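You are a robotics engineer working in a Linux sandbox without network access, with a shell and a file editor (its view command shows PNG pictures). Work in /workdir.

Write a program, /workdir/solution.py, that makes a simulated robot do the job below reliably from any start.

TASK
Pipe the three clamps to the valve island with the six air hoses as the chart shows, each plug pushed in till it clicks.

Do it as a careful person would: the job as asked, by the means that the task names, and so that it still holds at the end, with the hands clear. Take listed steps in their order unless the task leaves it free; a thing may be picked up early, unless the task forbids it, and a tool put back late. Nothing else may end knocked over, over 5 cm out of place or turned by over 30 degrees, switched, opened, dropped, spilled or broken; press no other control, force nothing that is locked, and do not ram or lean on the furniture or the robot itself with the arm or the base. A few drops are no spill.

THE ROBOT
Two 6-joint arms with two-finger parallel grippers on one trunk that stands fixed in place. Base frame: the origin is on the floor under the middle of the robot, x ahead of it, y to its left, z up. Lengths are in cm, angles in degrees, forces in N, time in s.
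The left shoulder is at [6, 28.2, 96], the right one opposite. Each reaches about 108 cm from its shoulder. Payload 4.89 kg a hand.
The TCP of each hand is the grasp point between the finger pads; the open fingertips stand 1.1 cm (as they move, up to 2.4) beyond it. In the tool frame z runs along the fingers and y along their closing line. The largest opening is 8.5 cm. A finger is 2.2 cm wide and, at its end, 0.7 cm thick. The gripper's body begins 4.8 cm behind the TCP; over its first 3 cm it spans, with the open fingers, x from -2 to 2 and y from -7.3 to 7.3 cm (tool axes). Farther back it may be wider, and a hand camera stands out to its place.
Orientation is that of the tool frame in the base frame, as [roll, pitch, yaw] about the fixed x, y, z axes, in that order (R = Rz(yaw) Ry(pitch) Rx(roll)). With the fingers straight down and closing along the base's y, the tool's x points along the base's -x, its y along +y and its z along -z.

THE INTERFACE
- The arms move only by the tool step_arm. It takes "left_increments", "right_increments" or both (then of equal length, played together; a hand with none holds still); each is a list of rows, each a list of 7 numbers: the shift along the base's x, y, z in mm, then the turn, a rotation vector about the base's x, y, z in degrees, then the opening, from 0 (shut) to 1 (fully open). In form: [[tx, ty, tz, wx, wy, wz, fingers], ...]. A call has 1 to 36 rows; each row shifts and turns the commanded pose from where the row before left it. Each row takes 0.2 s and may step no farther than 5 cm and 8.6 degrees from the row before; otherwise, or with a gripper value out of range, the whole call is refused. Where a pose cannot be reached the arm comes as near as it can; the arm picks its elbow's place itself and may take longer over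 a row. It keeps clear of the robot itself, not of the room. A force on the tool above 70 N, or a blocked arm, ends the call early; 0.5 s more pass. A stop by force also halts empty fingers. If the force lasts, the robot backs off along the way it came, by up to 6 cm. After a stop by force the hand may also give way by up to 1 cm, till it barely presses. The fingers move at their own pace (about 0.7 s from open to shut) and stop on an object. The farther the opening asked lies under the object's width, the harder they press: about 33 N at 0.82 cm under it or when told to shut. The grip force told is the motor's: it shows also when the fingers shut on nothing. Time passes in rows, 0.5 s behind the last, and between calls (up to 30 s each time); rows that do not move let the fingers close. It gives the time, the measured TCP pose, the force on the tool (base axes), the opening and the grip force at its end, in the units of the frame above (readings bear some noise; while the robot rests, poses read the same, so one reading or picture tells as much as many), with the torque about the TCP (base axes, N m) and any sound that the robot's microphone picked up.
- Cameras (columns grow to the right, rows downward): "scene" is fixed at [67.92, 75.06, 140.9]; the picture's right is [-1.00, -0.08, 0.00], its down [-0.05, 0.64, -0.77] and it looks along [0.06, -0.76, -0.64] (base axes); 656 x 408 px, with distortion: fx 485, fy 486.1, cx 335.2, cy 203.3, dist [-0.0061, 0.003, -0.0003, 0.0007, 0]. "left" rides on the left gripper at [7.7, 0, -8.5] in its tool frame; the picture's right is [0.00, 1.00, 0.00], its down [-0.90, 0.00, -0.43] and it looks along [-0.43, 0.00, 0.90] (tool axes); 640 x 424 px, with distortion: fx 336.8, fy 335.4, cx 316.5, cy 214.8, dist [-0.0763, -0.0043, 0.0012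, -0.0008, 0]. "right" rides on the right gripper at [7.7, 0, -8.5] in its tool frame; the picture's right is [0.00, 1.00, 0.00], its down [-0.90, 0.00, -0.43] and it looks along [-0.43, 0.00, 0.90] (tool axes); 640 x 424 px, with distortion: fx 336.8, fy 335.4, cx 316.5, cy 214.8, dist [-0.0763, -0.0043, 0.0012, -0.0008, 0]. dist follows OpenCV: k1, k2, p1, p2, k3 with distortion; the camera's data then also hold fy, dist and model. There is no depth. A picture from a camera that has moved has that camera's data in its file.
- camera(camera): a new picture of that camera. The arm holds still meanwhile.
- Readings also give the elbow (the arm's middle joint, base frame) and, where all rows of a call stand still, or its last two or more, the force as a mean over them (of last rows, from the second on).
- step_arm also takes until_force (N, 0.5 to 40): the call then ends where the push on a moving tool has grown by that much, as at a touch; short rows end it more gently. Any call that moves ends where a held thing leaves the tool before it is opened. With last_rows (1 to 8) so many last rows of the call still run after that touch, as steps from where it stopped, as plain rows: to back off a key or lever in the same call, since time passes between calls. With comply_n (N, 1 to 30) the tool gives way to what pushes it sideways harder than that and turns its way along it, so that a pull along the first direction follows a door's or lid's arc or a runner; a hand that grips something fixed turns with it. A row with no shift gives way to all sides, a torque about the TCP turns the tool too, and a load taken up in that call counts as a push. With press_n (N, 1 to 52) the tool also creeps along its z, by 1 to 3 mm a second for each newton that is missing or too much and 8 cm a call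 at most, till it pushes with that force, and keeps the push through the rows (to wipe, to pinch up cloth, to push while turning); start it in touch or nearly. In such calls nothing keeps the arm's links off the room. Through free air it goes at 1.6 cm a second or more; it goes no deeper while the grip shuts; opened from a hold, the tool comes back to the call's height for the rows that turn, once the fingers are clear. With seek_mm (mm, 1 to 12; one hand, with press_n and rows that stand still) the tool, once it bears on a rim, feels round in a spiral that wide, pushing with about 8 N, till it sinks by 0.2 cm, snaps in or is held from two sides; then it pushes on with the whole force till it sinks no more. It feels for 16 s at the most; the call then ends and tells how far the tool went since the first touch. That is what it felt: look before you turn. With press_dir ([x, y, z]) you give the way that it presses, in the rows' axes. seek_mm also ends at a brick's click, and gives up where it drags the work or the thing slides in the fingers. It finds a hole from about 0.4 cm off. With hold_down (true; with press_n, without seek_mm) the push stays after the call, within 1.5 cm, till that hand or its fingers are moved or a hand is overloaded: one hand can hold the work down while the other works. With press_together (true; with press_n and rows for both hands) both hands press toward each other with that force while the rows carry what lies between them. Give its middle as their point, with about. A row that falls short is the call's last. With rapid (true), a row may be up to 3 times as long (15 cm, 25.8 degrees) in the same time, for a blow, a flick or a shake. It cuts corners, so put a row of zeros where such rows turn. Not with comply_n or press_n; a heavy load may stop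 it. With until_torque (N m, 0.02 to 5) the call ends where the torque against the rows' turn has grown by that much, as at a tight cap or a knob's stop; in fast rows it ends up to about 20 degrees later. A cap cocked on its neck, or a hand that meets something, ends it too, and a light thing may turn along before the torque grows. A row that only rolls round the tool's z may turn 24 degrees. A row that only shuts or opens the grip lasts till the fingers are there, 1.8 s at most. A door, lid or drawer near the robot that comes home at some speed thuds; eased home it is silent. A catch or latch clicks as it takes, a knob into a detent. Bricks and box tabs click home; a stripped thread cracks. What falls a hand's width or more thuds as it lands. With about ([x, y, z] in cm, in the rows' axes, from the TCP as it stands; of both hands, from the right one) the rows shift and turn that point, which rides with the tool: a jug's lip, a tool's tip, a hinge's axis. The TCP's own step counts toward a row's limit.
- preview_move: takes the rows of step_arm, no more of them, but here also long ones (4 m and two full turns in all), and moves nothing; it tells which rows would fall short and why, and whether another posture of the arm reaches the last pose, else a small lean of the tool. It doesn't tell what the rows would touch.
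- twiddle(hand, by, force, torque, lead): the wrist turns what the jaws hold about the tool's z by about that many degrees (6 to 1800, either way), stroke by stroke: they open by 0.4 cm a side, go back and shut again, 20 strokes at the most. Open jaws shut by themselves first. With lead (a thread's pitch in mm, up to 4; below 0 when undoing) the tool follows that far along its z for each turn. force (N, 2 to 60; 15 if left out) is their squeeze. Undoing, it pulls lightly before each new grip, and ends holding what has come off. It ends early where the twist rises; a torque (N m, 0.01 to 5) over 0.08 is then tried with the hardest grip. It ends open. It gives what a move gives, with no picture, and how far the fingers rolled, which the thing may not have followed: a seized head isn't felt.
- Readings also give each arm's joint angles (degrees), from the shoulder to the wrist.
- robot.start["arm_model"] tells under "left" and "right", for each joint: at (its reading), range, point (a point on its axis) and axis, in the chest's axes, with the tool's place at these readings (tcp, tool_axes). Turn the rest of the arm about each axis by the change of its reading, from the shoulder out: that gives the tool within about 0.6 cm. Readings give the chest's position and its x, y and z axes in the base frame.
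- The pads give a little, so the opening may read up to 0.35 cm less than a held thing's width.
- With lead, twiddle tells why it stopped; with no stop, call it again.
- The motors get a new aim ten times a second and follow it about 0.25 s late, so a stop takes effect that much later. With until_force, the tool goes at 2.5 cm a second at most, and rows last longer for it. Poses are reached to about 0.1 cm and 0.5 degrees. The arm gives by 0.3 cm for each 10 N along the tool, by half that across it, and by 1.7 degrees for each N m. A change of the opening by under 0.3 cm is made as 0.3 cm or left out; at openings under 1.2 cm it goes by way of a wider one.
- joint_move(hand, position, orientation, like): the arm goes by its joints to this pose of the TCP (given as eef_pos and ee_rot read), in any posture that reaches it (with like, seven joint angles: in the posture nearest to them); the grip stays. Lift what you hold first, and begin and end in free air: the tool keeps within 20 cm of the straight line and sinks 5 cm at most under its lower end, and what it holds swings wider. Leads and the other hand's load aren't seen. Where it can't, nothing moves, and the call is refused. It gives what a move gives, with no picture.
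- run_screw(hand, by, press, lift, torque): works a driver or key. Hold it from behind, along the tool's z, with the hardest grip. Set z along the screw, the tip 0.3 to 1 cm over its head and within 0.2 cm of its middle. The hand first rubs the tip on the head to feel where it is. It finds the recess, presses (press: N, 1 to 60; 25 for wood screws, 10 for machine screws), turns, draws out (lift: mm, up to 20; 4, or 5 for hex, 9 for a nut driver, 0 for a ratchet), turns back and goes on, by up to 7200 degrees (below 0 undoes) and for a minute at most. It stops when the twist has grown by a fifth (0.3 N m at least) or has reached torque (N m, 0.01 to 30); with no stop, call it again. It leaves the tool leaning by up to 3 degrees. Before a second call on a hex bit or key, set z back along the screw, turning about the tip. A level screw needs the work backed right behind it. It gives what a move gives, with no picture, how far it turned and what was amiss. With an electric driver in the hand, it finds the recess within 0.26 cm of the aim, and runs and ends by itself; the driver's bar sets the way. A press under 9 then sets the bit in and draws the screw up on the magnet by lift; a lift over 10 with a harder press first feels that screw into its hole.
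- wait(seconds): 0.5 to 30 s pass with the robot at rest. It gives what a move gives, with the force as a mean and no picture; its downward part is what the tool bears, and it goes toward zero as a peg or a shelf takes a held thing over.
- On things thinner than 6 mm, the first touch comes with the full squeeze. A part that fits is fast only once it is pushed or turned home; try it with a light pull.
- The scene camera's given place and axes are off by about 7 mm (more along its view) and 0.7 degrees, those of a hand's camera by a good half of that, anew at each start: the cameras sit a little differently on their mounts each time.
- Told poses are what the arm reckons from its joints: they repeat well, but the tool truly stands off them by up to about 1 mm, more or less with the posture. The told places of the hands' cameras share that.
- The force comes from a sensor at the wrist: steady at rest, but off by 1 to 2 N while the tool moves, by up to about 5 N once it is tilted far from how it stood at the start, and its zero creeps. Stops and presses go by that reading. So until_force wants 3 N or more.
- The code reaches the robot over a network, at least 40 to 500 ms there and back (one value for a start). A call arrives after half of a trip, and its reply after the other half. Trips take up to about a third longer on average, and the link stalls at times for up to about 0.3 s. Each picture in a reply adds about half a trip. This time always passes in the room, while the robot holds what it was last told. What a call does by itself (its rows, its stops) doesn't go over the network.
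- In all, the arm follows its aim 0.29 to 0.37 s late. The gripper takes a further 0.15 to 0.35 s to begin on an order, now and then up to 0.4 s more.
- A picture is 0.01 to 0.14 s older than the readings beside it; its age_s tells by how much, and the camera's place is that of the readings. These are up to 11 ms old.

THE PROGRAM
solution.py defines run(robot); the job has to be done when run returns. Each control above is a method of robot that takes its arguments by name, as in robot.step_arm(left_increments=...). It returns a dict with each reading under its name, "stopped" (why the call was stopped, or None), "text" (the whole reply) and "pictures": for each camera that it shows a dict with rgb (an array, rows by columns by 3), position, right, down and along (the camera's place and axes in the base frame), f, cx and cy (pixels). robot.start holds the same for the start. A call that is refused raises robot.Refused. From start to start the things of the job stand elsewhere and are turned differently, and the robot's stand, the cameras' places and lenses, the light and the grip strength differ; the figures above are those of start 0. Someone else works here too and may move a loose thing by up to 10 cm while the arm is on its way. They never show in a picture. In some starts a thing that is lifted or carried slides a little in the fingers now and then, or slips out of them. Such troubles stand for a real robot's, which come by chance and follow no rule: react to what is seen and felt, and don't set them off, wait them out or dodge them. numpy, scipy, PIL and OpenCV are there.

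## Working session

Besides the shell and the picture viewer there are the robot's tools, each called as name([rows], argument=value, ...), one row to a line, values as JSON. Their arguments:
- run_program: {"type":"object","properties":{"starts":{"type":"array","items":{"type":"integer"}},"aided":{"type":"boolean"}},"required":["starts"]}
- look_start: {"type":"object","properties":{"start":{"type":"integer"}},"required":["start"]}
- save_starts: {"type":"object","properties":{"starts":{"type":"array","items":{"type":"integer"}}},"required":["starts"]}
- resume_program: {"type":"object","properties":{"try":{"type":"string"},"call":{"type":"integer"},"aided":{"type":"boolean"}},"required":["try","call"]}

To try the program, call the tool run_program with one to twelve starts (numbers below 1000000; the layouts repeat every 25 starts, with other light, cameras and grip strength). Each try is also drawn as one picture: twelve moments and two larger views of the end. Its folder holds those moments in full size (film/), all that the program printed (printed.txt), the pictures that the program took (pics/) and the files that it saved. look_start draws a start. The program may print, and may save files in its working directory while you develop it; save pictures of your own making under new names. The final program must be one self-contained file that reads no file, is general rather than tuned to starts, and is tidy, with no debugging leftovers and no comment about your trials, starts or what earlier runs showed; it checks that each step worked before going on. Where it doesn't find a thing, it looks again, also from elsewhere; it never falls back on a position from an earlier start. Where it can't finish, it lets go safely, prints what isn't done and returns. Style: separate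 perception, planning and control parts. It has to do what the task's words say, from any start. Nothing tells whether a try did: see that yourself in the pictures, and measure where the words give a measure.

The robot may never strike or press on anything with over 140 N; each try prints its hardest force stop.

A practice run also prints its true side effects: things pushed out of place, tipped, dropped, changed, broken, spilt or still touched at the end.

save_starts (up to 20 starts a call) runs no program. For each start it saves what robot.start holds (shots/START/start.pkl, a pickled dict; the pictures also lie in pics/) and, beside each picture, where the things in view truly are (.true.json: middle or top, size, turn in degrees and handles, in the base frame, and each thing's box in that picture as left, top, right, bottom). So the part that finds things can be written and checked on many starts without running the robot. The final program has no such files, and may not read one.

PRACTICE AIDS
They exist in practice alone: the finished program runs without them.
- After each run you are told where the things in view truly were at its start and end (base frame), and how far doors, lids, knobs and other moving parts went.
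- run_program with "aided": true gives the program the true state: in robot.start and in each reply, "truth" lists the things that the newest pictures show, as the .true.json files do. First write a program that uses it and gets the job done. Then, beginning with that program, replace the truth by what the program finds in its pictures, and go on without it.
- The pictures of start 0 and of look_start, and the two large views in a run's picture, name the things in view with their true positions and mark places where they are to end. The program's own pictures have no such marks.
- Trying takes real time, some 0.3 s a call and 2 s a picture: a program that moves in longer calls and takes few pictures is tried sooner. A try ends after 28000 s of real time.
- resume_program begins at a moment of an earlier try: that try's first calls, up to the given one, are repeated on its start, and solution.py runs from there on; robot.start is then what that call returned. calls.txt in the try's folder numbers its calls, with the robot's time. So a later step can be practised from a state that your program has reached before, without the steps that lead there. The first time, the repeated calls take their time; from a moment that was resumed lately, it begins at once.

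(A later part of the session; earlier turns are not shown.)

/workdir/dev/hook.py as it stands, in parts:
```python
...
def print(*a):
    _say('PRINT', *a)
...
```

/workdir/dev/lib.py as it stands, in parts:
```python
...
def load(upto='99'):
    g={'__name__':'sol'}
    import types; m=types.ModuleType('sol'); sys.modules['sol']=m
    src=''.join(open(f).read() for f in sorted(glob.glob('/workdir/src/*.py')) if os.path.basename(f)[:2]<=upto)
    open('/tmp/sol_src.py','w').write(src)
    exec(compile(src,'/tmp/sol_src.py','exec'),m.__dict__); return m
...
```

```bash
cd /workdir; python3 dev/brief.py '010_*'
```

```text
===== 010_start0  chart None chart ok bench 73.90 real 2376 cpu 34 calls 512
.5.1.8
#76 1 b(-7.1,-1.8,h29) 2 c0.00 l15 o2.7 z2.75 held p1 s0.88 -0.04,0.19,-0.01 seek[0.88,-0.02,0.14] NOSNAP fast=True 
#92 seats g0.55 g-0.07 g-0.08 g-0.10 
#92 1 PRESS 2 l15 o2.6 z6.00 seek[0.49,0.06,0.21] NOSNAP fast=True 
#103 2 b(-14.8,-27.1,h14) 6 c2.83 haul1.59 HAUL@(-21,-29)by(-4,4) r0 o1.5 z2.45 .6
#130 4 b(-14.2,-27.2,h-71) 10 c0.00 r15 o2.7 z2.75 held p-2 s0.96 0.16,0.07,-0.02 seek[0.54,-0.03,0.08] NOSNAP fast=True 
#146 seats g0.48 g-0.10 g0.60 g-0.06 g-0.13 g-0.17 
#146 1 PRESS 2 l15 o2.6 z6.00 seek[0.69,-0.05,0.13] NOSNAP fast=True 
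#157 seats g0.41 g-0.08 g0.60 g-0.09 g-0.10 g-0.15 
#157 1 PRESS 2 l15 o2.6 z6.00 seek[0.61,-0.02,0.17] NOSNAP fast=True 
#168 seats g0.49 g-0.06 g0.62 g-0.07 g-0.08 g-0.11 
#168 1 PRESS 2 l15 o2.6 z6.00 seek[0.67,-0.12,0.1] NOSNAP fast=True 
#179 seats g0.50 g-0.05 g0.62 g-0.05 g-0.06 g-0.09 
#179 1 PRESS 2 l15 o2.6 z6.00 seek[0.57,-0.14,0.14] NOSNAP fast=True 
#190 seats g0.47 g-0.06 g0.62 g-0.08 g-0.09 g-0.10 
#190 1 PRESS 2 l15 o2.6 z6.00 seek[0.66,-0.05,0.13] NOSNAP fast=True 
#201 seats g0.46 g-0.06 g0.62 g-0.07 g-0.08 g-0.10 
#201 1 PRESS 2 l15 o2.6 z6.00 seek[0.6,-0.1,0.15] NOSNAP fast=True 
#212 seats g0.38 g-0.07 g0.62 g-0.03 g-0.08 g-0.09 
#212 1 PRESS 2 l15 o2.6 z6.00 seek[0.19,-0.2,0.0] NOSNAP fast=True 
#223 seats g0.47 g-0.09 g0.58 g-0.05 g-0.10 g-0.10 
#223 1 PRESS 2 l15 o2.6 z6.00 seek[0.62,-0.08,0.12] NOSNAP fast=True 
#234 seats g0.45 g-0.05 g0.61 g-0.07 g-0.07 g-0.09 
#234 1 PRESS 2 l15 o2.6 z6.00 seek[0.53,-0.17,0.16] NOSNAP fast=True 
#245 seats g0.49 g-0.07 g0.62 g-0.07 g-0.09 g-0.13 
#245 1 PRESS 2 l15 o2.6 z6.00 SNAP 
#255 seats g-0.04 g-0.07 g0.61 g-0.04 g-0.09 g-0.08 
#255 4 PRESS 10 r15 o2.6 z5.99 seek[0.58,-0.1,0.28] NOSNAP fast=True .11.7.9
#311 6 r(-2.7,6.7,h-1) 3 nogrip haul0.73 HAUL@(-7,6)by(-3,2) l0 o1.5 z2.45 
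#323 6 r(-1.6,14.6,h58) 3 nogrip haul0.63 HAUL@(-7,7)by(-3,-5) l0 o1.5 z2.45 
#335 6 r(-2.3,8.8,h18) 3 c0.20 l15 o2.2 z2.75 held p-8 s0.83 0.19,0.20,0.00 seek[0.64,0.01,0.08] NOSNAP fast=True 
#351 seats g-0.05 g-0.07 g0.49 g-0.07 g0.57 g-0.08 g-0.07 g-0.07 g-0.09 g-0.11 
#351 4 PRESS 10 r15 o2.6 z5.99 seek[0.52,-0.07,0.24] NOSNAP fast=True 
#362 seats g-0.03 g-0.06 g0.52 g-0.07 g0.57 g-0.08 g-0.08 g-0.09 g-0.09 g-0.10 
#362 4 PRESS 10 r15 o2.6 z5.99 seek[0.19,-0.04,0.17] NOSNAP fast=True 
#373 seats g-0.05 g-0.05 g0.51 g-0.04 g0.59 g-0.04 g-0.07 g-0.05 g-0.07 g-0.10 
#373 4 PRESS 10 r15 o2.6 z5.99 seek[0.21,-0.13,0.06] NOSNAP fast=True 
#384 seats g-0.06 g-0.06 g0.83 g-0.06 g0.59 g-0.07 g-0.07 g-0.08 g-0.08 g-0.11 
#384 4 PRESS 10 r15 o2.6 z5.99 SNAP 
#394 seats g-0.06 g-0.08 g-0.10 g-0.09 g0.55 g-0.10 g-0.09 g-0.10 g-0.10 g-0.12 
#394 6 PRESS 3 l15 o2.6 z6.00 seek[0.49,0.07,0.17] NOSNAP fast=True .4
#420 3 b(-8.2,28.7,h51) 0 c0.00 l15 o2.7 z2.75 held p0 s0.79 0.02,0.18,-0.00 seek[0.94,0.02,0.16] NOSNAP fast=True 
#436 seats g-0.09 g-0.06 g-0.07 g0.50 g-0.08 g-0.08 g0.62 g-0.07 g-0.08 g-0.07 g-0.10 g-0.14 
#436 3 PRESS 0 l15 o2.6 z6.02 seek[0.52,-0.11,0.18] NOSNAP fast=True 
#447 seats g-0.07 g-0.04 g-0.05 g0.50 g-0.06 g-0.07 g0.62 g-0.07 g-0.07 g-0.05 g-0.08 g-0.12 
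#447 3 PRESS 0 l15 o2.6 z6.02 seek[0.56,-0.03,0.2] NOSNAP fast=True 
#458 seats g-0.07 g-0.04 g-0.06 g0.51 g-0.06 g-0.08 g0.61 g-0.06 g-0.07 g-0.06 g-0.09 g-0.09 
#458 3 PRESS 0 l15 o2.6 z6.02 seek[0.65,-0.09,0.15] NOSNAP fast=True 
#469 seats g-0.07 g-0.03 g-0.06 g0.48 g-0.07 g-0.06 g0.62 g-0.07 g-0.07 g-0.07 g-0.08 g-0.10 
#469 3 PRESS 0 l15 o2.6 z6.02 seek[0.18,-0.23,0.0] NOSNAP fast=True 
#480 seats g-0.06 g-0.03 g-0.05 g0.44 g-0.08 g-0.06 g0.63 g-0.07 g-0.06 g-0.05 g-0.07 g-0.09 
#480 3 PRESS 0 l15 o2.6 z6.02 SNAP 
#490 seats g-0.09 g-0.05 g-0.07 g-0.12 g-0.08 g-0.07 g0.59 g-0.07 g-0.08 g-0.08 g-0.09 g-0.11 
#490 6 PRESS 3 l15 o2.6 z6.00 seek[0.2,-0.17,-0.08] NOSNAP fast=True 
#501 seats g-0.07 g-0.02 g-0.05 g-0.11 g-0.08 g-0.06 g0.54 g-0.08 g-0.06 g-0.06 g-0.08 g-0.09 
#501 6 PRESS 3 l15 o2.6 z6.00 SNAP 
#511 seats g-0.07 g-0.02 g-0.06 g-0.12 g-0.06 g-0.07 g-0.08 g-0.07 g-0.07 g-0.07 g-0.09 g-0.11 !! DONE 
===== 010_start3  chart None chart ok bench 73.94 real 1484 cpu 29 calls 342
.3
#46 6 r(-4.5,3.0,h-18) 9 c0.00 r15 o2.7 z2.75 held p0 s0.92 0.03,0.13,0.01 seek[0.97,0.0,0.18] NOSNAP fast=True 
#62 seats g0.52 g-0.11 
#62 6 PRESS 9 r15 o2.6 z6.06 SNAP .5
#87 11 r(-6.0,17.8,h31) 1 c0.00 l15 o2.7 z2.75 held p1 s0.83 -0.09,0.01,-0.00 seek[1.1,-0.01,0.16] NOSNAP fast=True 
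#103 seats g-0.14 g-0.12 g-0.11 g0.62 
#103 11 PRESS 1 l15 o2.6 z6.05 SNAP .8.2.6
#158 2 b(-8.1,-26.4,h-53) 10 c0.01 r15 o2.7 z2.75 held p0 s0.92 0.11,0.10,0.00 seek[0.77,-0.02,0.08] NOSNAP fast=True 
#174 seats g-0.13 g-0.10 g0.53 g-0.12 g-0.14 g-0.14 g-0.12 g-0.14 
#174 2 PRESS 10 r15 o2.6 z6.07 SNAP .4
#199 5 b(-7.7,28.1,h50) 0 c0.00 l15 o2.7 z2.75 held p1 s0.83 -0.01,0.06,0.01 seek[0.94,0.06,0.14] NOSNAP fast=True 
#215 seats g-0.11 g-0.09 g-0.10 g-0.10 g-0.11 g0.55 g-0.10 g-0.12 g-0.11 g-0.10 
#215 5 PRESS 0 l15 o2.6 z6.06 seek[0.2,-0.04,0.11] NOSNAP fast=True 
#226 7 r(-8.5,-14.8,h-11) 7 c0.38 r25 o2.7 z2.79 held p1 s0.79 0.02,0.13,0.01 SNAP 
#241 8 r(-7.1,-20.7,h-37) 11 c2.01 haul0.60 HAUL@(-22,-10)by(-2,6) r0 o1.5 z2.45 
#253 8 r(-11.8,-17.8,h-56) 11 c3.16 haul0.41 HAUL@(-15,-13)by(-6,-6) r0 o1.5 z2.45 GUARD POP !! stopped in row 4 (right hand): the force on the tool passed its limit at 102 N (the readin 
#266 seats g-0.14 g-0.08 g- g-0.11 g-0.04 g0.44 g-0.12 g-0.15 g-0.14 g-0.13 g-0.13 
#266 5 PRESS 0 l15 o2.6 z6.06 seek[0.56,0.1,0.11] NOSNAP fast=True 
#277 2 b(-1.7,-6.9,h1) 10 raised 0.6 nogrip haul0.72 HAUL@(-16,-9)by(-6,0) r0 o1.5 z2.45 .10
#304 8 r(-14.9,-20.8,h-70) 11 c1.64 haul0.60 HAUL@(-20,-8)by(-3,-11) r0 o1.5 z2.45 .11
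#331 seats g-0.15 g-0.09 g-0.11 g-0.12 g-0.05 g0.49 g-0.10 g-0.15 g-0.14 g-0.14 g-0.13 g-0.16 
#331 5 PRESS 0 l15 o2.6 z6.06 SNAP 
#341 seats g-0.13 g-0.05 g-0.09 g-0.10 g-0.04 g-0.12 g-0.10 g-0.14 g-0.13 g-0.12 g-0.11 g-0.13 !! DONE 
===== 010_start5  chart None chart ok bench 73.96 real 931 cpu 25 calls 239
.9.3.5.1.8.2.4
#139 0 b(-8.0,28.6,h51) 0 c0.00 l15 o2.7 z2.75 held p1 s0.96 -0.16,0.14,-0.01 seek[0.81,-0.01,0.17] NOSNAP fast=True 
#155 seats g0.43 g-0.04 g-0.11 g-0.18 g-0.12 g-0.07 g-0.10 g-0.18 
#155 0 PRESS 0 l15 o2.6 z6.05 seek[0.56,-0.06,0.25] NOSNAP fast=True .7.11
#196 3 b(-4.6,-30.7,h11) 6 c2.63 haul1.59 HAUL@(-11,-32)by(0,11) r0 o1.5 z2.45 .6.10
#238 seats g0.22 g-0.08 g-0.09 g-0.09 g-0.10 g-0.14 g-0.11 g-0.08 g-0.12 g-0.07 g-0.10 g-0.15 !! DONE 
```

```bash
cd /workdir && grep -A19 -E "^JOB 1 b" runs/010_start0/log.txt | sed -n 1,20p | cut -c1-230; echo; for r in 0 3 5; do grep -B2 seek_mm runs/010_start$r/log.txt | grep -E "seek_mm" | sed -E "s/\{'press_n': ([0-9]+).0, 'seek_mm': 4\}/\1/" | cut -c1-150 | head -14; done; python3 - <<'E'
import pickle
st,L=pickle.load(open('/workdir/runs/010_start0/log.pkl','rb'))
n=0
for i,(name,k,r) in enumerate(L):
    if 'seek_mm' in k and i>70 and n<2: n+=1; print(i+1,r['text'])
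E
```

```text
JOB 1 b(-7.1,-1.8,h29) 2 [88.57 16.07 77.9 ]
  #77 t128(5) lr n8     
  #78 cam left
  inspect b(81.58 -1.14 74.65 h29 p-0.0 s0.98)
NOTE c0.00
  take [80.8  -1.57 76.66]
NOTE l15 o2.7 z2.75
  #79 t131(3) l n8  [80.31 -2.1  78.97] [ 179.7   14.9 -151.3] F[-0.9, 0.9, -0.1] o2.67/0   
  #80 t134(3) l n9 {'until_force': 4} [80.75 -1.59 76.67] [ 179.7   14.9 -151.3] F[-0.6, 0.3, 0.2] o2.67/0   
  #81 t135(2) l n1  [80.75 -1.57 76.65] [-179.9   14.7 -151.2] F[-0.8, 0.6, 0.0] o1.48/32   
  #82 t139(12) l n17  [82.66 16.07 79.93] [-179.9   15.1 -179.9] F[-0.2, 0.6, 0.2] o1.48/33   
  #83 cam left
NOTE held p1 s0.88 -0.04,0.19,-0.01
  ring [0.   0.01 0.05]
  #84 t141(4) l n3  [84.28 15.89 79.91] [-179.9   14.5  179.7] F[-0.6, 0.6, -0.3] o1.48/33   
  #85 t144(8) l n22 {'until_force': 4} [85.   15.99 79.92] [-179.9   14.5  179.7] F[-0.8, 1.3, -0.4] o1.48/33  stopped in row 12 (left hand): the force on the tool changed by as much as was asked; the commanded pose now l 
  #86 t148(11) l n3 {'press_n': 24.0, 'seek_mm': 4} [86.02 15.98 80.07] [179.   10.8 179.3] F[-3.5, 1.0, -0.6] o1.48/33  stopped in row 3 (left hand): it sank and bears again, or is held from two sides; the commanded pose is now t
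  #87 t149(3) l n21 {'until_force': 5.0} [85.85 15.98 80.09] [179.   10.6 179.3] F[-4.2, 1.4, 0.6] o1.48/33  stopped in row 4 (left hand): the force on the tool changed by as much as was asked; the commanded pose now li 
NOTE fast=True
  #88 t151(2) l n1  [85.85 15.99 80.08] [179.   10.8 179.3] F[-0.7, 0.7, -0.1] o2.55/0   

  #41 t54(10) l n3 24 [86.46  3.97 79.96] [ 179.3   10.2 -179.9] F[-1.9, 0.6, -0.5] o1.48/32 snap stopped in row 3 (left hand): it sank and bears agai
  #56 t86(12) l n3 24 [86.57 23.45 79.97] [-179.6    8.3  179.4] F[-2.2, 0.6, -0.3] o1.48/33 snap stopped in row 3 (left hand): it sank and bears agai
  #71 t116(12) r n3 24 [ 86.43 -11.41  79.94] [-179.4    9.2  179.6] F[-1.3, 0.7, 0.1] o1.48/34 snap stopped in row 3 (right hand): it sank and bears 
  #86 t148(11) l n3 24 [86.02 15.98 80.07] [179.   10.8 179.3] F[-3.5, 1.0, -0.6] o1.48/33  stopped in row 3 (left hand): it sank and bears again, or 
  #97 t182(38) l n3 28 [86.29 16.08 80.15] [-177.7    5.9  179.9] F[-2.8, -0.1, 2.7] o1.48/32  stopped in row 3 (left hand): it sank and bears again, 
  #125 t238(17) r n3 24 [86.   -0.03 79.98] [-179.4    6.2 -180. ] F[-0.5, 0.5, -0.2] o1.48/33 snap stopped in row 3 (right hand): it sank and bears a
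  #140 t271(12) r n3 24 [ 85.59 -22.43  79.97] [179.9  14.2 179.6] F[-0.5, 0.3, -0.7] o1.48/33  stopped in row 3 (right hand): it sank and bears again
  #151 t300(27) l n3 28 [86.46 15.97 80.08] [-179.3    6.  -178.8] F[-2.3, 0.1, 0.2] o1.48/33  stopped in row 3 (left hand): it sank and bears again, 
  #162 t330(27) l n3 28 [86.43 15.98 80.05] [-178.7    6.1 -178.7] F[-2.8, -0.2, 1.1] o1.48/33  stopped in row 3 (left hand): it sank and bears again,
  #173 t361(34) l n3 28 [86.55 15.89 80.07] [ 179.     6.3 -178.5] F[-1.8, 0.4, -0.5] o1.48/33  stopped in row 3 (left hand): it sank and bears again,
  #184 t392(28) l n3 28 [86.36 15.86 80.01] [ 178.5    6.4 -178.3] F[-2.2, 0.0, 0.0] o1.48/33  stopped in row 3 (left hand): it sank and bears again, 
  #195 t421(35) l n3 28 [86.42 15.97 80.05] [-179.5    6.1 -178.8] F[-1.2, -0.1, -0.5] o1.48/33  stopped in row 3 (left hand): it sank and bears again
  #206 t452(28) l n3 28 [86.41 15.91 80.05] [ 179.3    6.1 -178.9] F[-1.4, 0.4, 0.0] o1.48/33  stopped in row 3 (left hand): it sank and bears again, 
  #217 t486(48) l n3 28 [86.09 15.84 79.92] [ 178.8   11.4 -177.7] F[-5.0, -5.7, -7.6] o1.48/33   touch: [0.19, -0.2, 0.0]
  #41 t70(11) l n3 24 [86.83  6.95 80.08] [179.3   6.7 179.8] F[-2.9, -0.5, 0.4] o1.47/35 snap stopped in row 3 (left hand): it sank and bears again, 
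  #56 t109(17) r n3 24 [ 86.39 -20.65  80.08] [179.8   6.3 179.7] F[-1.6, -0.3, -1.0] o1.47/36  stopped in row 3 (right hand): it sank and bears again
  #67 t140(26) r n3 28 [ 86.92 -20.65  80.07] [-179.    6. -179.] F[-1.7, -0.5, 0.0] o1.47/36 snap stopped in row 3 (right hand): it sank and bears ag
  #82 t175(12) r n3 24 [86.73 -1.02 79.99] [-179.     9.   179.6] F[-2.5, 0.7, -1.1] o1.47/36 snap stopped in row 3 (right hand): it sank and bears ag
  #97 t207(10) l n3 24 [86.37 18.39 80.04] [179.3   8.  179.3] F[-2.4, 0.9, 0.3] o1.47/36  stopped in row 3 (left hand): it sank and bears again, or i
  #108 t235(19) l n3 28 [86.94 18.47 80.14] [-179.6    5.9  178.5] F[-2.1, 0.1, 1.9] o1.47/36 snap stopped in row 3 (left hand): it sank and bears aga
  #123 t268(17) r n3 24 [ 86.81 -16.39  80.04] [-179.     7.4  179.3] F[-0.6, 0.3, -1.0] o1.47/36 snap stopped in row 3 (right hand): it sank and bear
  #138 t303(14) l n3 24 [86.67 10.97 80.04] [179.4   9.  179.6] F[-1.3, -0.1, 0.7] o1.47/36 snap stopped in row 3 (left hand): it sank and bears again
  #153 t338(13) r n3 24 [86.83 -4.97 80.06] [-178.5    6.2  179. ] F[-2.6, -0.4, 0.4] o1.47/36 snap stopped in row 3 (right hand): it sank and bears a
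  #168 t373(12) r n3 24 [ 85.98 -27.47  80.  ] [179.9  10.5 179.8] F[-2.2, -0.2, -1.0] o1.47/36  stopped in row 3 (right hand): it sank and bears agai
  #179 t405(23) r n3 28 [ 86.93 -27.54  80.1 ] [-180.     6.2 -178.5] F[-2.5, -0.9, -0.1] o1.47/35 snap stopped in row 3 (right hand): it sank and bea
  #194 t440(14) l n3 24 [86.79  2.93 80.09] [178.8   7.8 179.9] F[-0.8, 0.5, 0.2] o1.47/36 snap stopped in row 3 (left hand): it sank and bears again,
  #209 t474(14) l n3 24 [86.23 22.61 80.1 ] [-179.3    8.   179.9] F[-2.2, 1.3, 0.3] o1.47/36  stopped in row 3 (left hand): it sank and bears again, 
  #220 t511(40) l n3 28 [86.04 22.57 80.08] [-177.5   12.2 -177.5] F[-6.4, 4.4, -1.8] o1.47/36   ouch: [0.2, -0.04, 0.11]
  #44 t64(11) r n3 24 [ 76.64 -10.51  80.13] [-179.1    6.6  179.6] F[-1.2, 0.5, 0.7] o1.47/34 snap stopped in row 3 (right hand): it sank and bears a
  #59 t96(13) l n3 24 [76.66 16.97 80.15] [179.6   8.5 180. ] F[-2.5, 0.8, -1.0] o1.47/34 snap stopped in row 3 (left hand): it sank and bears again, 
  #74 t128(10) l n3 24 [76.54  9.   80.06] [179.7   9.7 179.8] F[-2.1, -0.6, -0.5] o1.47/34 snap stopped in row 3 (left hand): it sank and bears again
  #89 t159(10) l n3 24 [76.46 28.44 80.01] [-179.8   11.6  179.7] F[-1.8, -0.3, -1.0] o1.47/34 snap stopped in row 3 (left hand): it sank and bears ag
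  #104 t187(12) r n3 24 [76.35 -6.32 80.06] [-179.     9.2 -180. ] F[-0.3, 0.8, 0.9] o1.47/33 snap stopped in row 3 (right hand): it sank and bears ag
  #119 t219(18) l n3 24 [76.61 21.01 80.11] [179.8   6.4 179.8] F[-2.2, 0.6, 0.5] o1.47/34 snap stopped in row 3 (left hand): it sank and bears again,
  #134 t250(15) l n3 24 [76.56 12.99 80.11] [179.6   7.5 179.7] F[-2.4, 1.1, 0.2] o1.47/34 snap stopped in row 3 (left hand): it sank and bears again,
  #149 t282(15) l n3 24 [76.21 32.57 80.13] [179.    9.2 179.9] F[-1.2, 0.7, 0.3] o1.47/34  stopped in row 3 (left hand): it sank and bears again, or 
  #160 t315(28) l n3 28 [76.29 32.58 80.19] [179.1   5.9 179.7] F[-2.4, -0.2, 0.4] o1.47/34  stopped in row 3 (left hand): it sank and bears again, or
  #176 t347(13) r n3 24 [75.98  1.08 80.04] [-179.4    9.3  179.8] F[-0.8, 0.5, 0.9] o1.47/34 snap stopped in row 3 (right hand): it sank and bears ag
  #191 t375(11) r n3 24 [ 76.44 -21.54  80.08] [-179.6   10.2 -180. ] F[-0.4, 0.6, 0.7] o1.47/34 snap stopped in row 3 (right hand): it sank and bears
  #218 t428(13) r n3 24 [76.44  5.06 80.07] [-179.5    9.5  179.9] F[-1.6, 0.6, 0.5] o1.47/33 snap stopped in row 3 (right hand): it sank and bears ag
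  #233 t455(13) r n3 24 [ 76.46 -17.33  80.08] [-178.9    7.5 -180. ] F[-1.1, -0.2, -0.4] o1.47/34 snap stopped in row 3 (right hand): it sank and bea
86 time: 147.6
left_eef_pos: [86.02, 15.98, 80.07]
left_ee_rot: [179.0, 10.8, 179.3]
left_force: [-3.5, 1.0, -0.6]
left_mean force: [-10.12, 2.11, 0.63]
left_wrist_torque: [-0.1, -0.2, 0.02]
left_opening: 1.48
left_finger_force: 32.7
left_joint angles: [9.6, 54.4, 0.0, 64.2, 129.1, 92.7, 8.8]
left_elbow: [40.0, 35.49, 120.7]
right_eef_pos: [51.84, -42.21, 107.83]
right_ee_rot: [180.0, -0.2, -179.8]
right_force: [0.5, 0.3, -0.5]
right_mean force: [0.64, 0.28, -0.41]
right_wrist_torque: [-0.06, 0.08, 0.0]
right_opening: 8.53
right_finger_force: 0.0
right_joint angles: [-17.3, -6.5, 0.0, 105.5, 98.9, 90.0, -17.5]
right_elbow: [1.61, -39.91, 138.2]
left joints allow a turn about the tool's z of: [180.0, -160.0]
the left tool went since the first touch: [0.88, -0.02, 0.14]
chest position: [0.03, 0.01, 96.01]
chest axes: [[1.0, 0.0, 0.0], [0.0, 1.0, 0.0], [0.0, 0.0, 1.0]]
stopped in row 3 (left hand): it sank and bears again, or is held from two sides; the commanded pose is now the measured one
97 time: 182.3
left_eef_pos: [86.29, 16.08, 80.15]
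left_ee_rot: [-177.7, 5.9, 179.9]
left_force: [-2.8, -0.1, 2.7]
left_mean force: [-10.58, -0.24, 0.34]
left_wrist_torque: [-0.04, -0.11, 0.0]
left_opening: 1.48
left_finger_force: 32.4
left_joint angles: [8.3, 55.9, 0.0, 59.3, 121.4, 88.6, 8.2]
left_elbow: [40.71, 36.19, 119.8]
right_eef_pos: [51.98, -42.01, 107.94]
right_ee_rot: [179.9, 0.1, 179.8]
right_force: [0.3, 0.1, -0.5]
right_mean force: [0.23, 0.58, -0.71]
right_wrist_torque: [-0.01, 0.04, 0.0]
right_opening: 8.53
right_finger_force: 0.0
right_joint angles: [-17.0, -6.4, 0.0, 105.4, 99.0, 89.8, -16.8]
right_elbow: [1.7, -39.91, 138.2]
left joints allow a turn about the tool's z of: [180.0, -160.0]
the left tool went since the first touch: [0.49, 0.06, 0.21]
chest position: [0.02, 0.01, 96.01]
chest axes: [[1.0, 0.0, 0.0002], [0.0, 1.0, 0.0], [-0.0002, 0.0, 1.0]]
stopped in row 3 (left hand): it sank and bears again, or is held from two sides; the commanded pose is now the measured one
```

```bash
cd /workdir && ls && ls src dev runs && wc -l src/* && cat src/80_control.py
```

```text
dev
pics
runs
shots
solution.py
src
start0
v
dev:
ba0.py
base0.py
brief.py
build.sh
cal008.pkl
cap_held.py
col.py
edit.py
extra.py
held009.pkl
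hook.py
lib.py
obs0.pkl
offline.py
pics.py
replay.py
sheet.py
t1.py
t2.py
t3.py
t4.py
t5.py
t6.py
tri0.py

runs:
003_start0
004_start0
005_start0
006_start0
007_start0
008_start1
008_start10
008_start12
008_start15
008_start2
008_start25
008_start3
008_start4
008_start5
008_start6
008_start7
008_start8
009_start0
009_start3
009_start5
010_start0
010_start3
010_start5

src:
10_head.py
20_view.py
30_ports.py
35_chart.py
40_plugs.py
50_hoses.py
60_scene.py
70_planning.py
80_control.py
   84 src/10_head.py
  111 src/20_view.py
  189 src/30_ports.py
   89 src/35_chart.py
  203 src/40_plugs.py
   75 src/50_hoses.py
  193 src/60_scene.py
  307 src/70_planning.py
  398 src/80_control.py
 1649 total
# ======================================================================================
# Control
# ======================================================================================

class Setback(Exception):
    """A step did not work; the program looks again and goes on."""


class GiveUp(Exception):
    """The job cannot be finished."""


class Arms:
    """Moves the two arms along straight lines, and takes their cameras' pictures."""

    MAX_ROWS, MAX_TURN = 36, 8.0

    def __init__(self, robot):
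        self.robot, self.readings = robot, robot.start
        self.kinematics = {hand: Kinematics(robot.start["arm_model"][hand], robot.start) for hand in HANDS}
        self.mounts = {hand: np.zeros(6) for hand in HANDS}
        self.openings = dict.fromkeys(HANDS, FULL_OPENING)
        self.sounds = []

    def pose(self, hand):
        axes = Rotation.from_euler("xyz", self.readings[f"{hand}_ee_rot"], degrees=True).as_matrix()
        return Pose(np.array(self.readings[f"{hand}_eef_pos"], float), axes)

    def opening(self, hand):
        return self.readings[f"{hand}_opening"]

    def listen(self, reply):
        if reply.get("heard"):
            self.sounds.append(str(reply["heard"]))
        return reply

    def look(self, hand):
        return View(self.listen(self.robot.camera(camera=hand))["pictures"][hand], hand, self.mounts[hand])

    def heard(self, sound):
        """Whether a sound has come since this was last asked."""
        matches = [entry for entry in self.sounds if sound in entry]
        self.sounds = [entry for entry in self.sounds if entry not in matches]
        return bool(matches)

    def rows_along(self, hand, path, step):
        rows, pose = [], self.pose(hand)
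        for target in path:
            shift, rotation = target.position - pose.position, turn_between(pose.axes, target.axes)
            count = int(max(np.linalg.norm(shift) / step, np.linalg.norm(rotation) / self.MAX_TURN)) + 1
            rows += [[*(10 * shift / count), *(rotation / count)]] * count
            pose = target
        return rows

    def play(self, rows, **options):
        """Plays rows of increments, given by hand. Tells why they were stopped, or None."""
        length = max(map(len, rows.values()))
        for first in range(0, length, self.MAX_ROWS):
            last = min(first + self.MAX_ROWS, length)
            increments = {f"{hand}_increments": [[*map(float, row), self.openings[hand] / FULL_OPENING]
                                                 for row in (own + [[0.0] * 6] * length)[first:last]]
                          for hand, own in rows.items()}
            self.readings = self.listen(self.robot.step_arm(**increments, **options))
            if self.readings["stopped"]:
                return self.readings["stopped"]
        return None

    def travel(self, paths, step=4.5):
        """Moves through free air along paths of poses, given by hand."""
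        stopped = self.play({hand: self.rows_along(hand, path, step) for hand, path in paths.items()})
        if stopped:
            raise Setback(stopped)

    def reach(self, hand, *path, step=4.5):
        """Moves one hand through free air, and makes sure that it arrives."""
        self.travel({hand: path}, step)
        pose = self.pose(hand)
        if (np.linalg.norm(pose.position - path[-1].position) > 0.5
                or np.linalg.norm(turn_between(pose.axes, path[-1].axes)) > 3):
            raise Setback(f"the {hand} hand fell short of its aim")

    def feel(self, hand, *path, force, step):
        """Moves a hand along a path until it meets a force. Tells whether it did."""
        return self.play({hand: self.rows_along(hand, path, step)}, until_force=force) is not None

    def seek(self, hand, way, force):
        """Feels for a hole with what the hand holds, and presses it in."""
        self.play({hand: [[0.0] * 6] * 3}, press_n=force, seek_mm=4, press_dir=[float(x) for x in way])

    def grip(self, hand, opening):
        self.openings[hand] = opening
        self.play({hand: [[0.0] * 6]})


class Fitter:
    """Does the job: finds the ports, reads the chart, and then pushes in one plug after another."""

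    MAX_ROUNDS = 60
    CARRY_HEIGHT = 4.5
    STANDOFF = NIPPLE_LENGTH + 2.2
    PUSH, TUG = 24.0, 5.0

    def __init__(self, robot):
        self.arms = Arms(robot)
        self.scene = None
        self.attempts = {}
        self.failures = []

    def work(self):
        self.scene = Scene(self.find_ports())
        self.read_chart()
        self.measure_bench()
        for _ in range(self.MAX_ROUNDS):
            try:
                if self.advance():
                    return
            except Setback as setback:
                print(f"Looking again: {setback}")
                self.recover()
        raise GiveUp("too many attempts")

    def advance(self):
        """Takes the next step. Tells whether the job is done."""
        scene = self.scene
        if self.arms.heard("pop") or scene.unlatched() or not scene.free_ports():
            scene.check_seats(self.look_at_row())
            if scene.unlatched():
                self.press_home(scene.unlatched()[0])
                return False
            if not scene.free_ports():
                return True
        jobs = self.survey()
        if not jobs:
            raise Setback("a plug or its hose was not found")
        job = min(jobs, key=lambda job: self.attempts.get(job.plug, 0) // 6)
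        self.attempts[job.plug] = self.attempts.get(job.plug, 0) + 1
        self.tackle(job)
        return False

    def report(self):
        """What is still to be done."""
        if self.scene is None:
            return "no hose is fitted"
        done = [plug.port for plug in self.scene.plugs if plug.clicked]
        missing = [str(k) for k, port in enumerate(self.scene.ports, 1) if port not in done]
        return f"counted from the left, these ports have no plug clicked in: {', '.join(missing) or 'none'}"

    # ---- looking ---------------------------------------------------------------------

    def look_from(self, poses):
        self.arms.openings = dict.fromkeys(HANDS, FULL_OPENING)
        self.arms.travel({hand: [pose] for hand, pose in poses.items()})
        return [self.arms.look(hand) for hand in poses]

    def look_with_both(self, middle, spread, heading=0.0, tilt=0.0, lean=0.0):
        """Two pictures, from poses that mirror each other about a point."""
        return self.look_from({hand: Pose(middle + (0, SIDE[hand] * spread, 0),
                                          tool_axes(SIDE[hand] * heading, tilt, SIDE[hand] * lean)) for hand in HANDS})

    def look_with_one(self, hand, pose):
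        """A picture from one hand, with the other out of the way."""
        other = HANDS[1 - HANDS.index(hand)]
        self.arms.travel({hand: [pose], other: [parked_pose(self.scene, other)]})
        return self.arms.look(hand)

    def look_at_row(self, spread=15.0):
        row = self.scene.row
        return self.look_with_both(row.point(-7, 0, row.origin[2] + 16), spread)

    def find_ports(self):
        views, row = [], None
        for x, y, z, tilt in ((62, 0, 98, 40), (72, 0, 100, 15), (58, 8, 102, 25), (66, -8, 96, 30), (50, 0, 100, 35)):
            views += self.look_with_both(np.array([x, y, z], float), 19, 0, tilt)
            row = find_port_row([ring for view in views for ring in find_rings(view)])
            if row:
                break
        else:
            raise GiveUp("the ports were not found")
        close_looks = ((-13, 0, 19, -25, 20, 0), (-12, 0, 16, 15, 20, -20), (-15, 0, 20, -10, 35, 15),
                       (-14, 6, 16, 0, 20, 0), (-14, -6, 16, 0, 20, 0), (-20, 0, 24, -10, 30, 0))
        for count, (depth, lateral, spread, heading, tilt, lean) in enumerate(close_looks, 1):
            views += self.look_with_both(row[0] + (depth, lateral, 11), spread, heading, tilt, lean)
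            if count >= 3:
                ports = locate_ports(views, self.arms.mounts)
                if [port.colour for port in ports] in (list(order) * (PORT_COUNT // 2) for order in (COLOURS, COLOURS[::-1])):
                    return ports
        raise GiveUp("not all twelve ports were found")

    def read_chart(self):
        scene, row = self.scene, self.scene.row
        hands = sorted(HANDS, key=lambda hand: -SIDE[hand] * row.origin[1])
        label_views = []
        for hand, spread, depth, tilt in zip(hands * 2, (15, 20, 12.5, 24), (-10, -10, -7, -18), (68, 68, 62, 64)):
            label_views += self.look_at_row(spread)
            pose = Pose(row.point(depth, 3 * SIDE[hand], row.origin[2] + 22), tool_axes(row.heading, tilt))
            scene.partner = read_piping(self.look_with_one(hand, pose), label_views, row, scene.ports)
            if scene.partner:
                return
        raise GiveUp("the chart could not be read")

    def measure_bench(self):
        row = self.scene.row
        for depth, spread, height in ((-20, 15, 22), (-26, 15, 26), (-16, 18, 18)):
            views = self.look_with_both(row.point(depth, 0, row.origin[2] + height), spread)
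            self.scene.bench = find_bench_height(views, row, lambda points: row.local(points)[0] < -3)
            if self.scene.bench is not None:
                return
        raise GiveUp("no plugs were found on the bench")

    def survey(self):
        """Looks over the bench, from more places until the next job is beyond doubt. Gives the jobs."""
        scene = self.scene
        scene.begin_survey()
        for depth, spread, height in ((-20, 17, 36), (-29, 15, 34), (-15, 27, 30), (-18, 14, 22)):
            scene.add_overviews(self.look_with_both(scene.row.point(depth, 0, scene.bench + height), spread))
            jobs = plan_jobs(scene)
            if (len(scene.plugs) == PORT_COUNT and jobs and jobs[0].hose.margin > 4
                    and (jobs[0].plug.score > 0 or scene.votes.get(frozenset(jobs[0].hose.plugs), 0) > 7)):
                break
        return [job for job in jobs if job.hose.margin > 2]

    def inspect(self, hand, plug):
        """Takes a close look at a plug."""
        heading = self.scene.row.heading + np.clip(wrap(plug.heading - self.scene.row.heading), -90, 90)
        poses = [camera_pose(plug.centre, 21, heading, tilt) for tilt in (0, 8, 16, 24)]
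        view = self.look_with_one(hand, next((pose for pose in poses if self.arms.kinematics[hand].slack(pose) >= LEAST_SLACK),
                                             poses[-1]))
        before = plug.centre
        self.scene.track([view])
        if np.linalg.norm(plug.centre - before) > 3:
            raise Setback(f"a {plug.colour} plug has moved")
        return view

    # ---- handling --------------------------------------------------------------------

    def tackle(self, job):
        """Pushes a plug in if the fingers can get at it, or else drags it into the open."""
        scene, kinematics, plug = self.scene, self.arms.kinematics, job.plug
        hand, tilts = choose_hand(scene, kinematics, plug, job.port)
        views = [self.inspect(hand, plug), *scene.views]
        lying = find_raised_plug(views[:3], plug)
        plug.centre, plug.axis = lying.centre, lying.axis
        grip = plan_grip(scene, views, plug, hand, tilts, self.failures) if plug.score > 0 else None
        patience = 0.3 + 0.2 * self.attempts[plug]
        if grip is None or grip.cost > patience:
            haul = plan_haul(scene, kinematics, views, job, self.failures)
            if haul and (grip is None or 0.5 * haul.cost + patience < grip.cost):
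                return self.haul(haul)
        if grip is None:
            raise Setback(f"the fingers cannot get at a {plug.colour} plug")
        return self.connect(job, grip)

    def let_go(self):
        """Opens a hand that holds something a little, and lifts it clear."""
        for hand in HANDS:
            if self.arms.openings[hand] == 0:
                self.arms.grip(hand, max(self.arms.opening(hand) + 1.1, 1.5))
            pose = self.arms.pose(hand)
            rise = self.scene.row.origin[2] + 12 - pose.position[2]
            if rise > 0:
                self.arms.play({hand: self.arms.rows_along(hand, [pose.moved(rise * UP)], 2.5)})

    def recover(self):
        """Lets go after a setback. What a hand holds in the air is set down first."""
        arms = self.arms
        for hand in HANDS:
            pose = arms.pose(hand)
            drop = pose.position[2] - (self.scene.bench + FINGER_REACH + 0.5)
            if arms.openings[hand] == 0 and arms.opening(hand) > 0.15 and drop > 1 and not self.scene.unlatched():
                arms.feel(hand, pose.moved(-drop * UP), force=4, step=0.5)
        self.let_go()

    def take(self, grasp, overshoot=0.0):
        """Lowers the open fingers over a thing and shuts them on it."""
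        arms, hand, pose = self.arms, grasp.hand, grasp.pose
        backward = -pose.axes[:, 2]
        self.failures.append(pose.position)
        arms.openings[hand] = grasp.opening
        arms.reach(hand, *[pose.moved(9 * backward)] * 3, pose.moved(2.4 * backward), step=2.5)
        arms.feel(hand, pose.moved(-overshoot * backward), force=4, step=0.3)
        if arms.pose(hand).position[2] - pose.position[2] > 0.22:
            raise Setback("something lies under the fingers")
        arms.grip(hand, 0.0)
        if not -0.33 < arms.opening(hand) - grasp.width < 0.15:
            raise Setback(f"the fingers closed to {arms.opening(hand):.2f} cm")
        self.failures.pop()

    def haul(self, grasp):
        """Drags a plug along the bench by its hose."""
        arms, hand = self.arms, grasp.hand
        other = HANDS[1 - HANDS.index(hand)]
        above = grasp.pose.moved(14 * UP)
        arms.travel({hand: [above], other: [parked_pose(self.scene, other)]})
        self.take(grasp, overshoot=0.2)
        start = arms.pose(hand)
        end = start.moved(grasp.shift)
        arms.feel(hand, start.moved(0.7 * UP), end.moved(0.7 * UP), end.moved(0.3 * UP), force=6, step=0.5)
        self.let_go()

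    def take_plug(self, plug, grasp):
        """Grips a plug, and gives its pose in the tool's frame."""
        self.take(grasp)
        held = in_tool(plug, self.arms.pose(grasp.hand))
        return Plug(held.colour, held.centre * (1, 0, 1), unit(held.axis * (1, 0, 1)))

    def connect(self, job, grasp):
        """Carries a plug over the other hoses to its port, and puts it in."""
        held = self.take_plug(job.plug, grasp)
        tool = self.arms.pose(grasp.hand)
        goal = placing_pose(held, seated_plug(job.port, self.STANDOFF), grasp.tilt)
        high = goal.moved(self.CARRY_HEIGHT * UP)
        lifted = tool.moved((high.position - tool.position) * UP)
        retreat = min((high.position - lifted.position) @ job.port.axis, 0) * job.port.axis
        self.arms.reach(grasp.hand, lifted, lifted.moved(retreat), high, goal, step=2.0)
        self.insert(grasp, held, job.plug, job.port)

    def insert(self, grasp, held, plug, port):
        """Pushes in a plug that is held before its port, or else lays it down to be taken afresh."""
        if not self.push_in(grasp.hand, grasp.tilt, held, plug, port):
            self.put_down(grasp.hand, plug, held, plan_put_down(self.scene, self.arms.kinematics, grasp, held, port))
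            raise Setback(f"a {plug.colour} plug did not go in")
        self.failures.clear()
        self.let_go()

    def push_in(self, hand, tilt, held, plug, port):
        """Lines a held plug up by sight and pushes it in. Tells whether it stays in the port."""
        arms, seen = self.arms, held
        for _ in range(2):
            view, tool = arms.look(hand), arms.pose(hand)
            seen = find_held_plug(view, in_base(seen, tool), tool)
            if seen is None:
                return False
            seen = in_tool(seen, tool)
            slipped = (held.centre - seen.centre) @ held.axis
            if not -0.9 < slipped < 0.45 or seen.axis @ held.axis < np.cos(np.radians(12)):
                return False
            sighted = Port(port.colour, sight_port(view, port), port.axis)
            home = placing_pose(seen, seated_plug(sighted), tilt)
            arms.reach(hand, home.moved(-(NIPPLE_LENGTH + 0.5) * port.axis), step=0.6)
            self.scene.seat(plug, port)
            arms.heard("snap")
            arms.feel(hand, home.moved(-0.3 * port.axis), force=4, step=0.08)
            arms.seek(hand, port.axis, self.PUSH)
            plug.clicked = arms.heard("snap")
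            if plug.clicked or self.holds_fast(hand, port):
                return True
            self.scene.unseat(plug)
            arms.reach(hand, home.moved(-self.STANDOFF * port.axis), step=0.6)
        return False

    def holds_fast(self, hand, port):
        """Tries a plug with a light pull, which draws it out unless it is latched."""
        return self.arms.feel(hand, self.arms.pose(hand).moved(-2.0 * port.axis), force=self.TUG, step=0.1)

    def put_down(self, hand, plug, held, pose):
        arms = self.arms
        tool = arms.pose(hand)
        lifted = tool.moved(self.CARRY_HEIGHT * UP)
        arms.reach(hand, lifted, pose.moved((lifted.position - pose.position) * UP), pose.moved(1.5 * UP), step=2.0)
        arms.feel(hand, pose, force=4, step=0.3)
        laid = in_base(held, pose)
        plug.centre, plug.axis = laid.centre, laid.axis

    def press_home(self, plug):
        """Takes a plug that sits in its port without being latched, and pushes it the rest of the way."""
        scene, arms, port = self.scene, self.arms, plug.port
        hand, tilts = choose_hand(scene, arms.kinematics, plug, port)
        tilt = tilts[0] if tilts else max(TILTS)
        pose = plug_pose(scene, plug, tilt)
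        other = HANDS[1 - HANDS.index(hand)]
        arms.travel({hand: [pose.moved(12 * UP)], other: [parked_pose(scene, other)]})
        grasp = Grasp(hand, tilt, pose, 2.6, 2 * BODY_RADIUS)
        held = self.take_plug(plug, grasp)
        arms.heard("snap")
        arms.seek(hand, port.axis, self.PUSH + 4)
        plug.clicked = arms.heard("snap") or self.holds_fast(hand, port)
        if plug.clicked:
            return self.let_go()
        scene.unseat(plug)
        arms.reach(hand, placing_pose(held, seated_plug(port, self.STANDOFF), tilt), step=0.6)
        return self.insert(grasp, held, plug, port)

    def withdraw(self):
        """Lets go, and takes both hands away from the work."""
        if self.scene is not None:
            self.let_go()
            self.arms.travel({hand: [parked_pose(self.scene, hand)] for hand in HANDS})


def run(robot):
    fitter = Fitter(robot)
    try:
        fitter.work()
        print("All six hoses are fitted as the chart shows.")
    except (GiveUp, Setback, robot.Refused) as reason:
        print(f"Not finished ({reason}): {fitter.report()}.")
    with contextlib.suppress(Setback, robot.Refused):
        fitter.withdraw()
```

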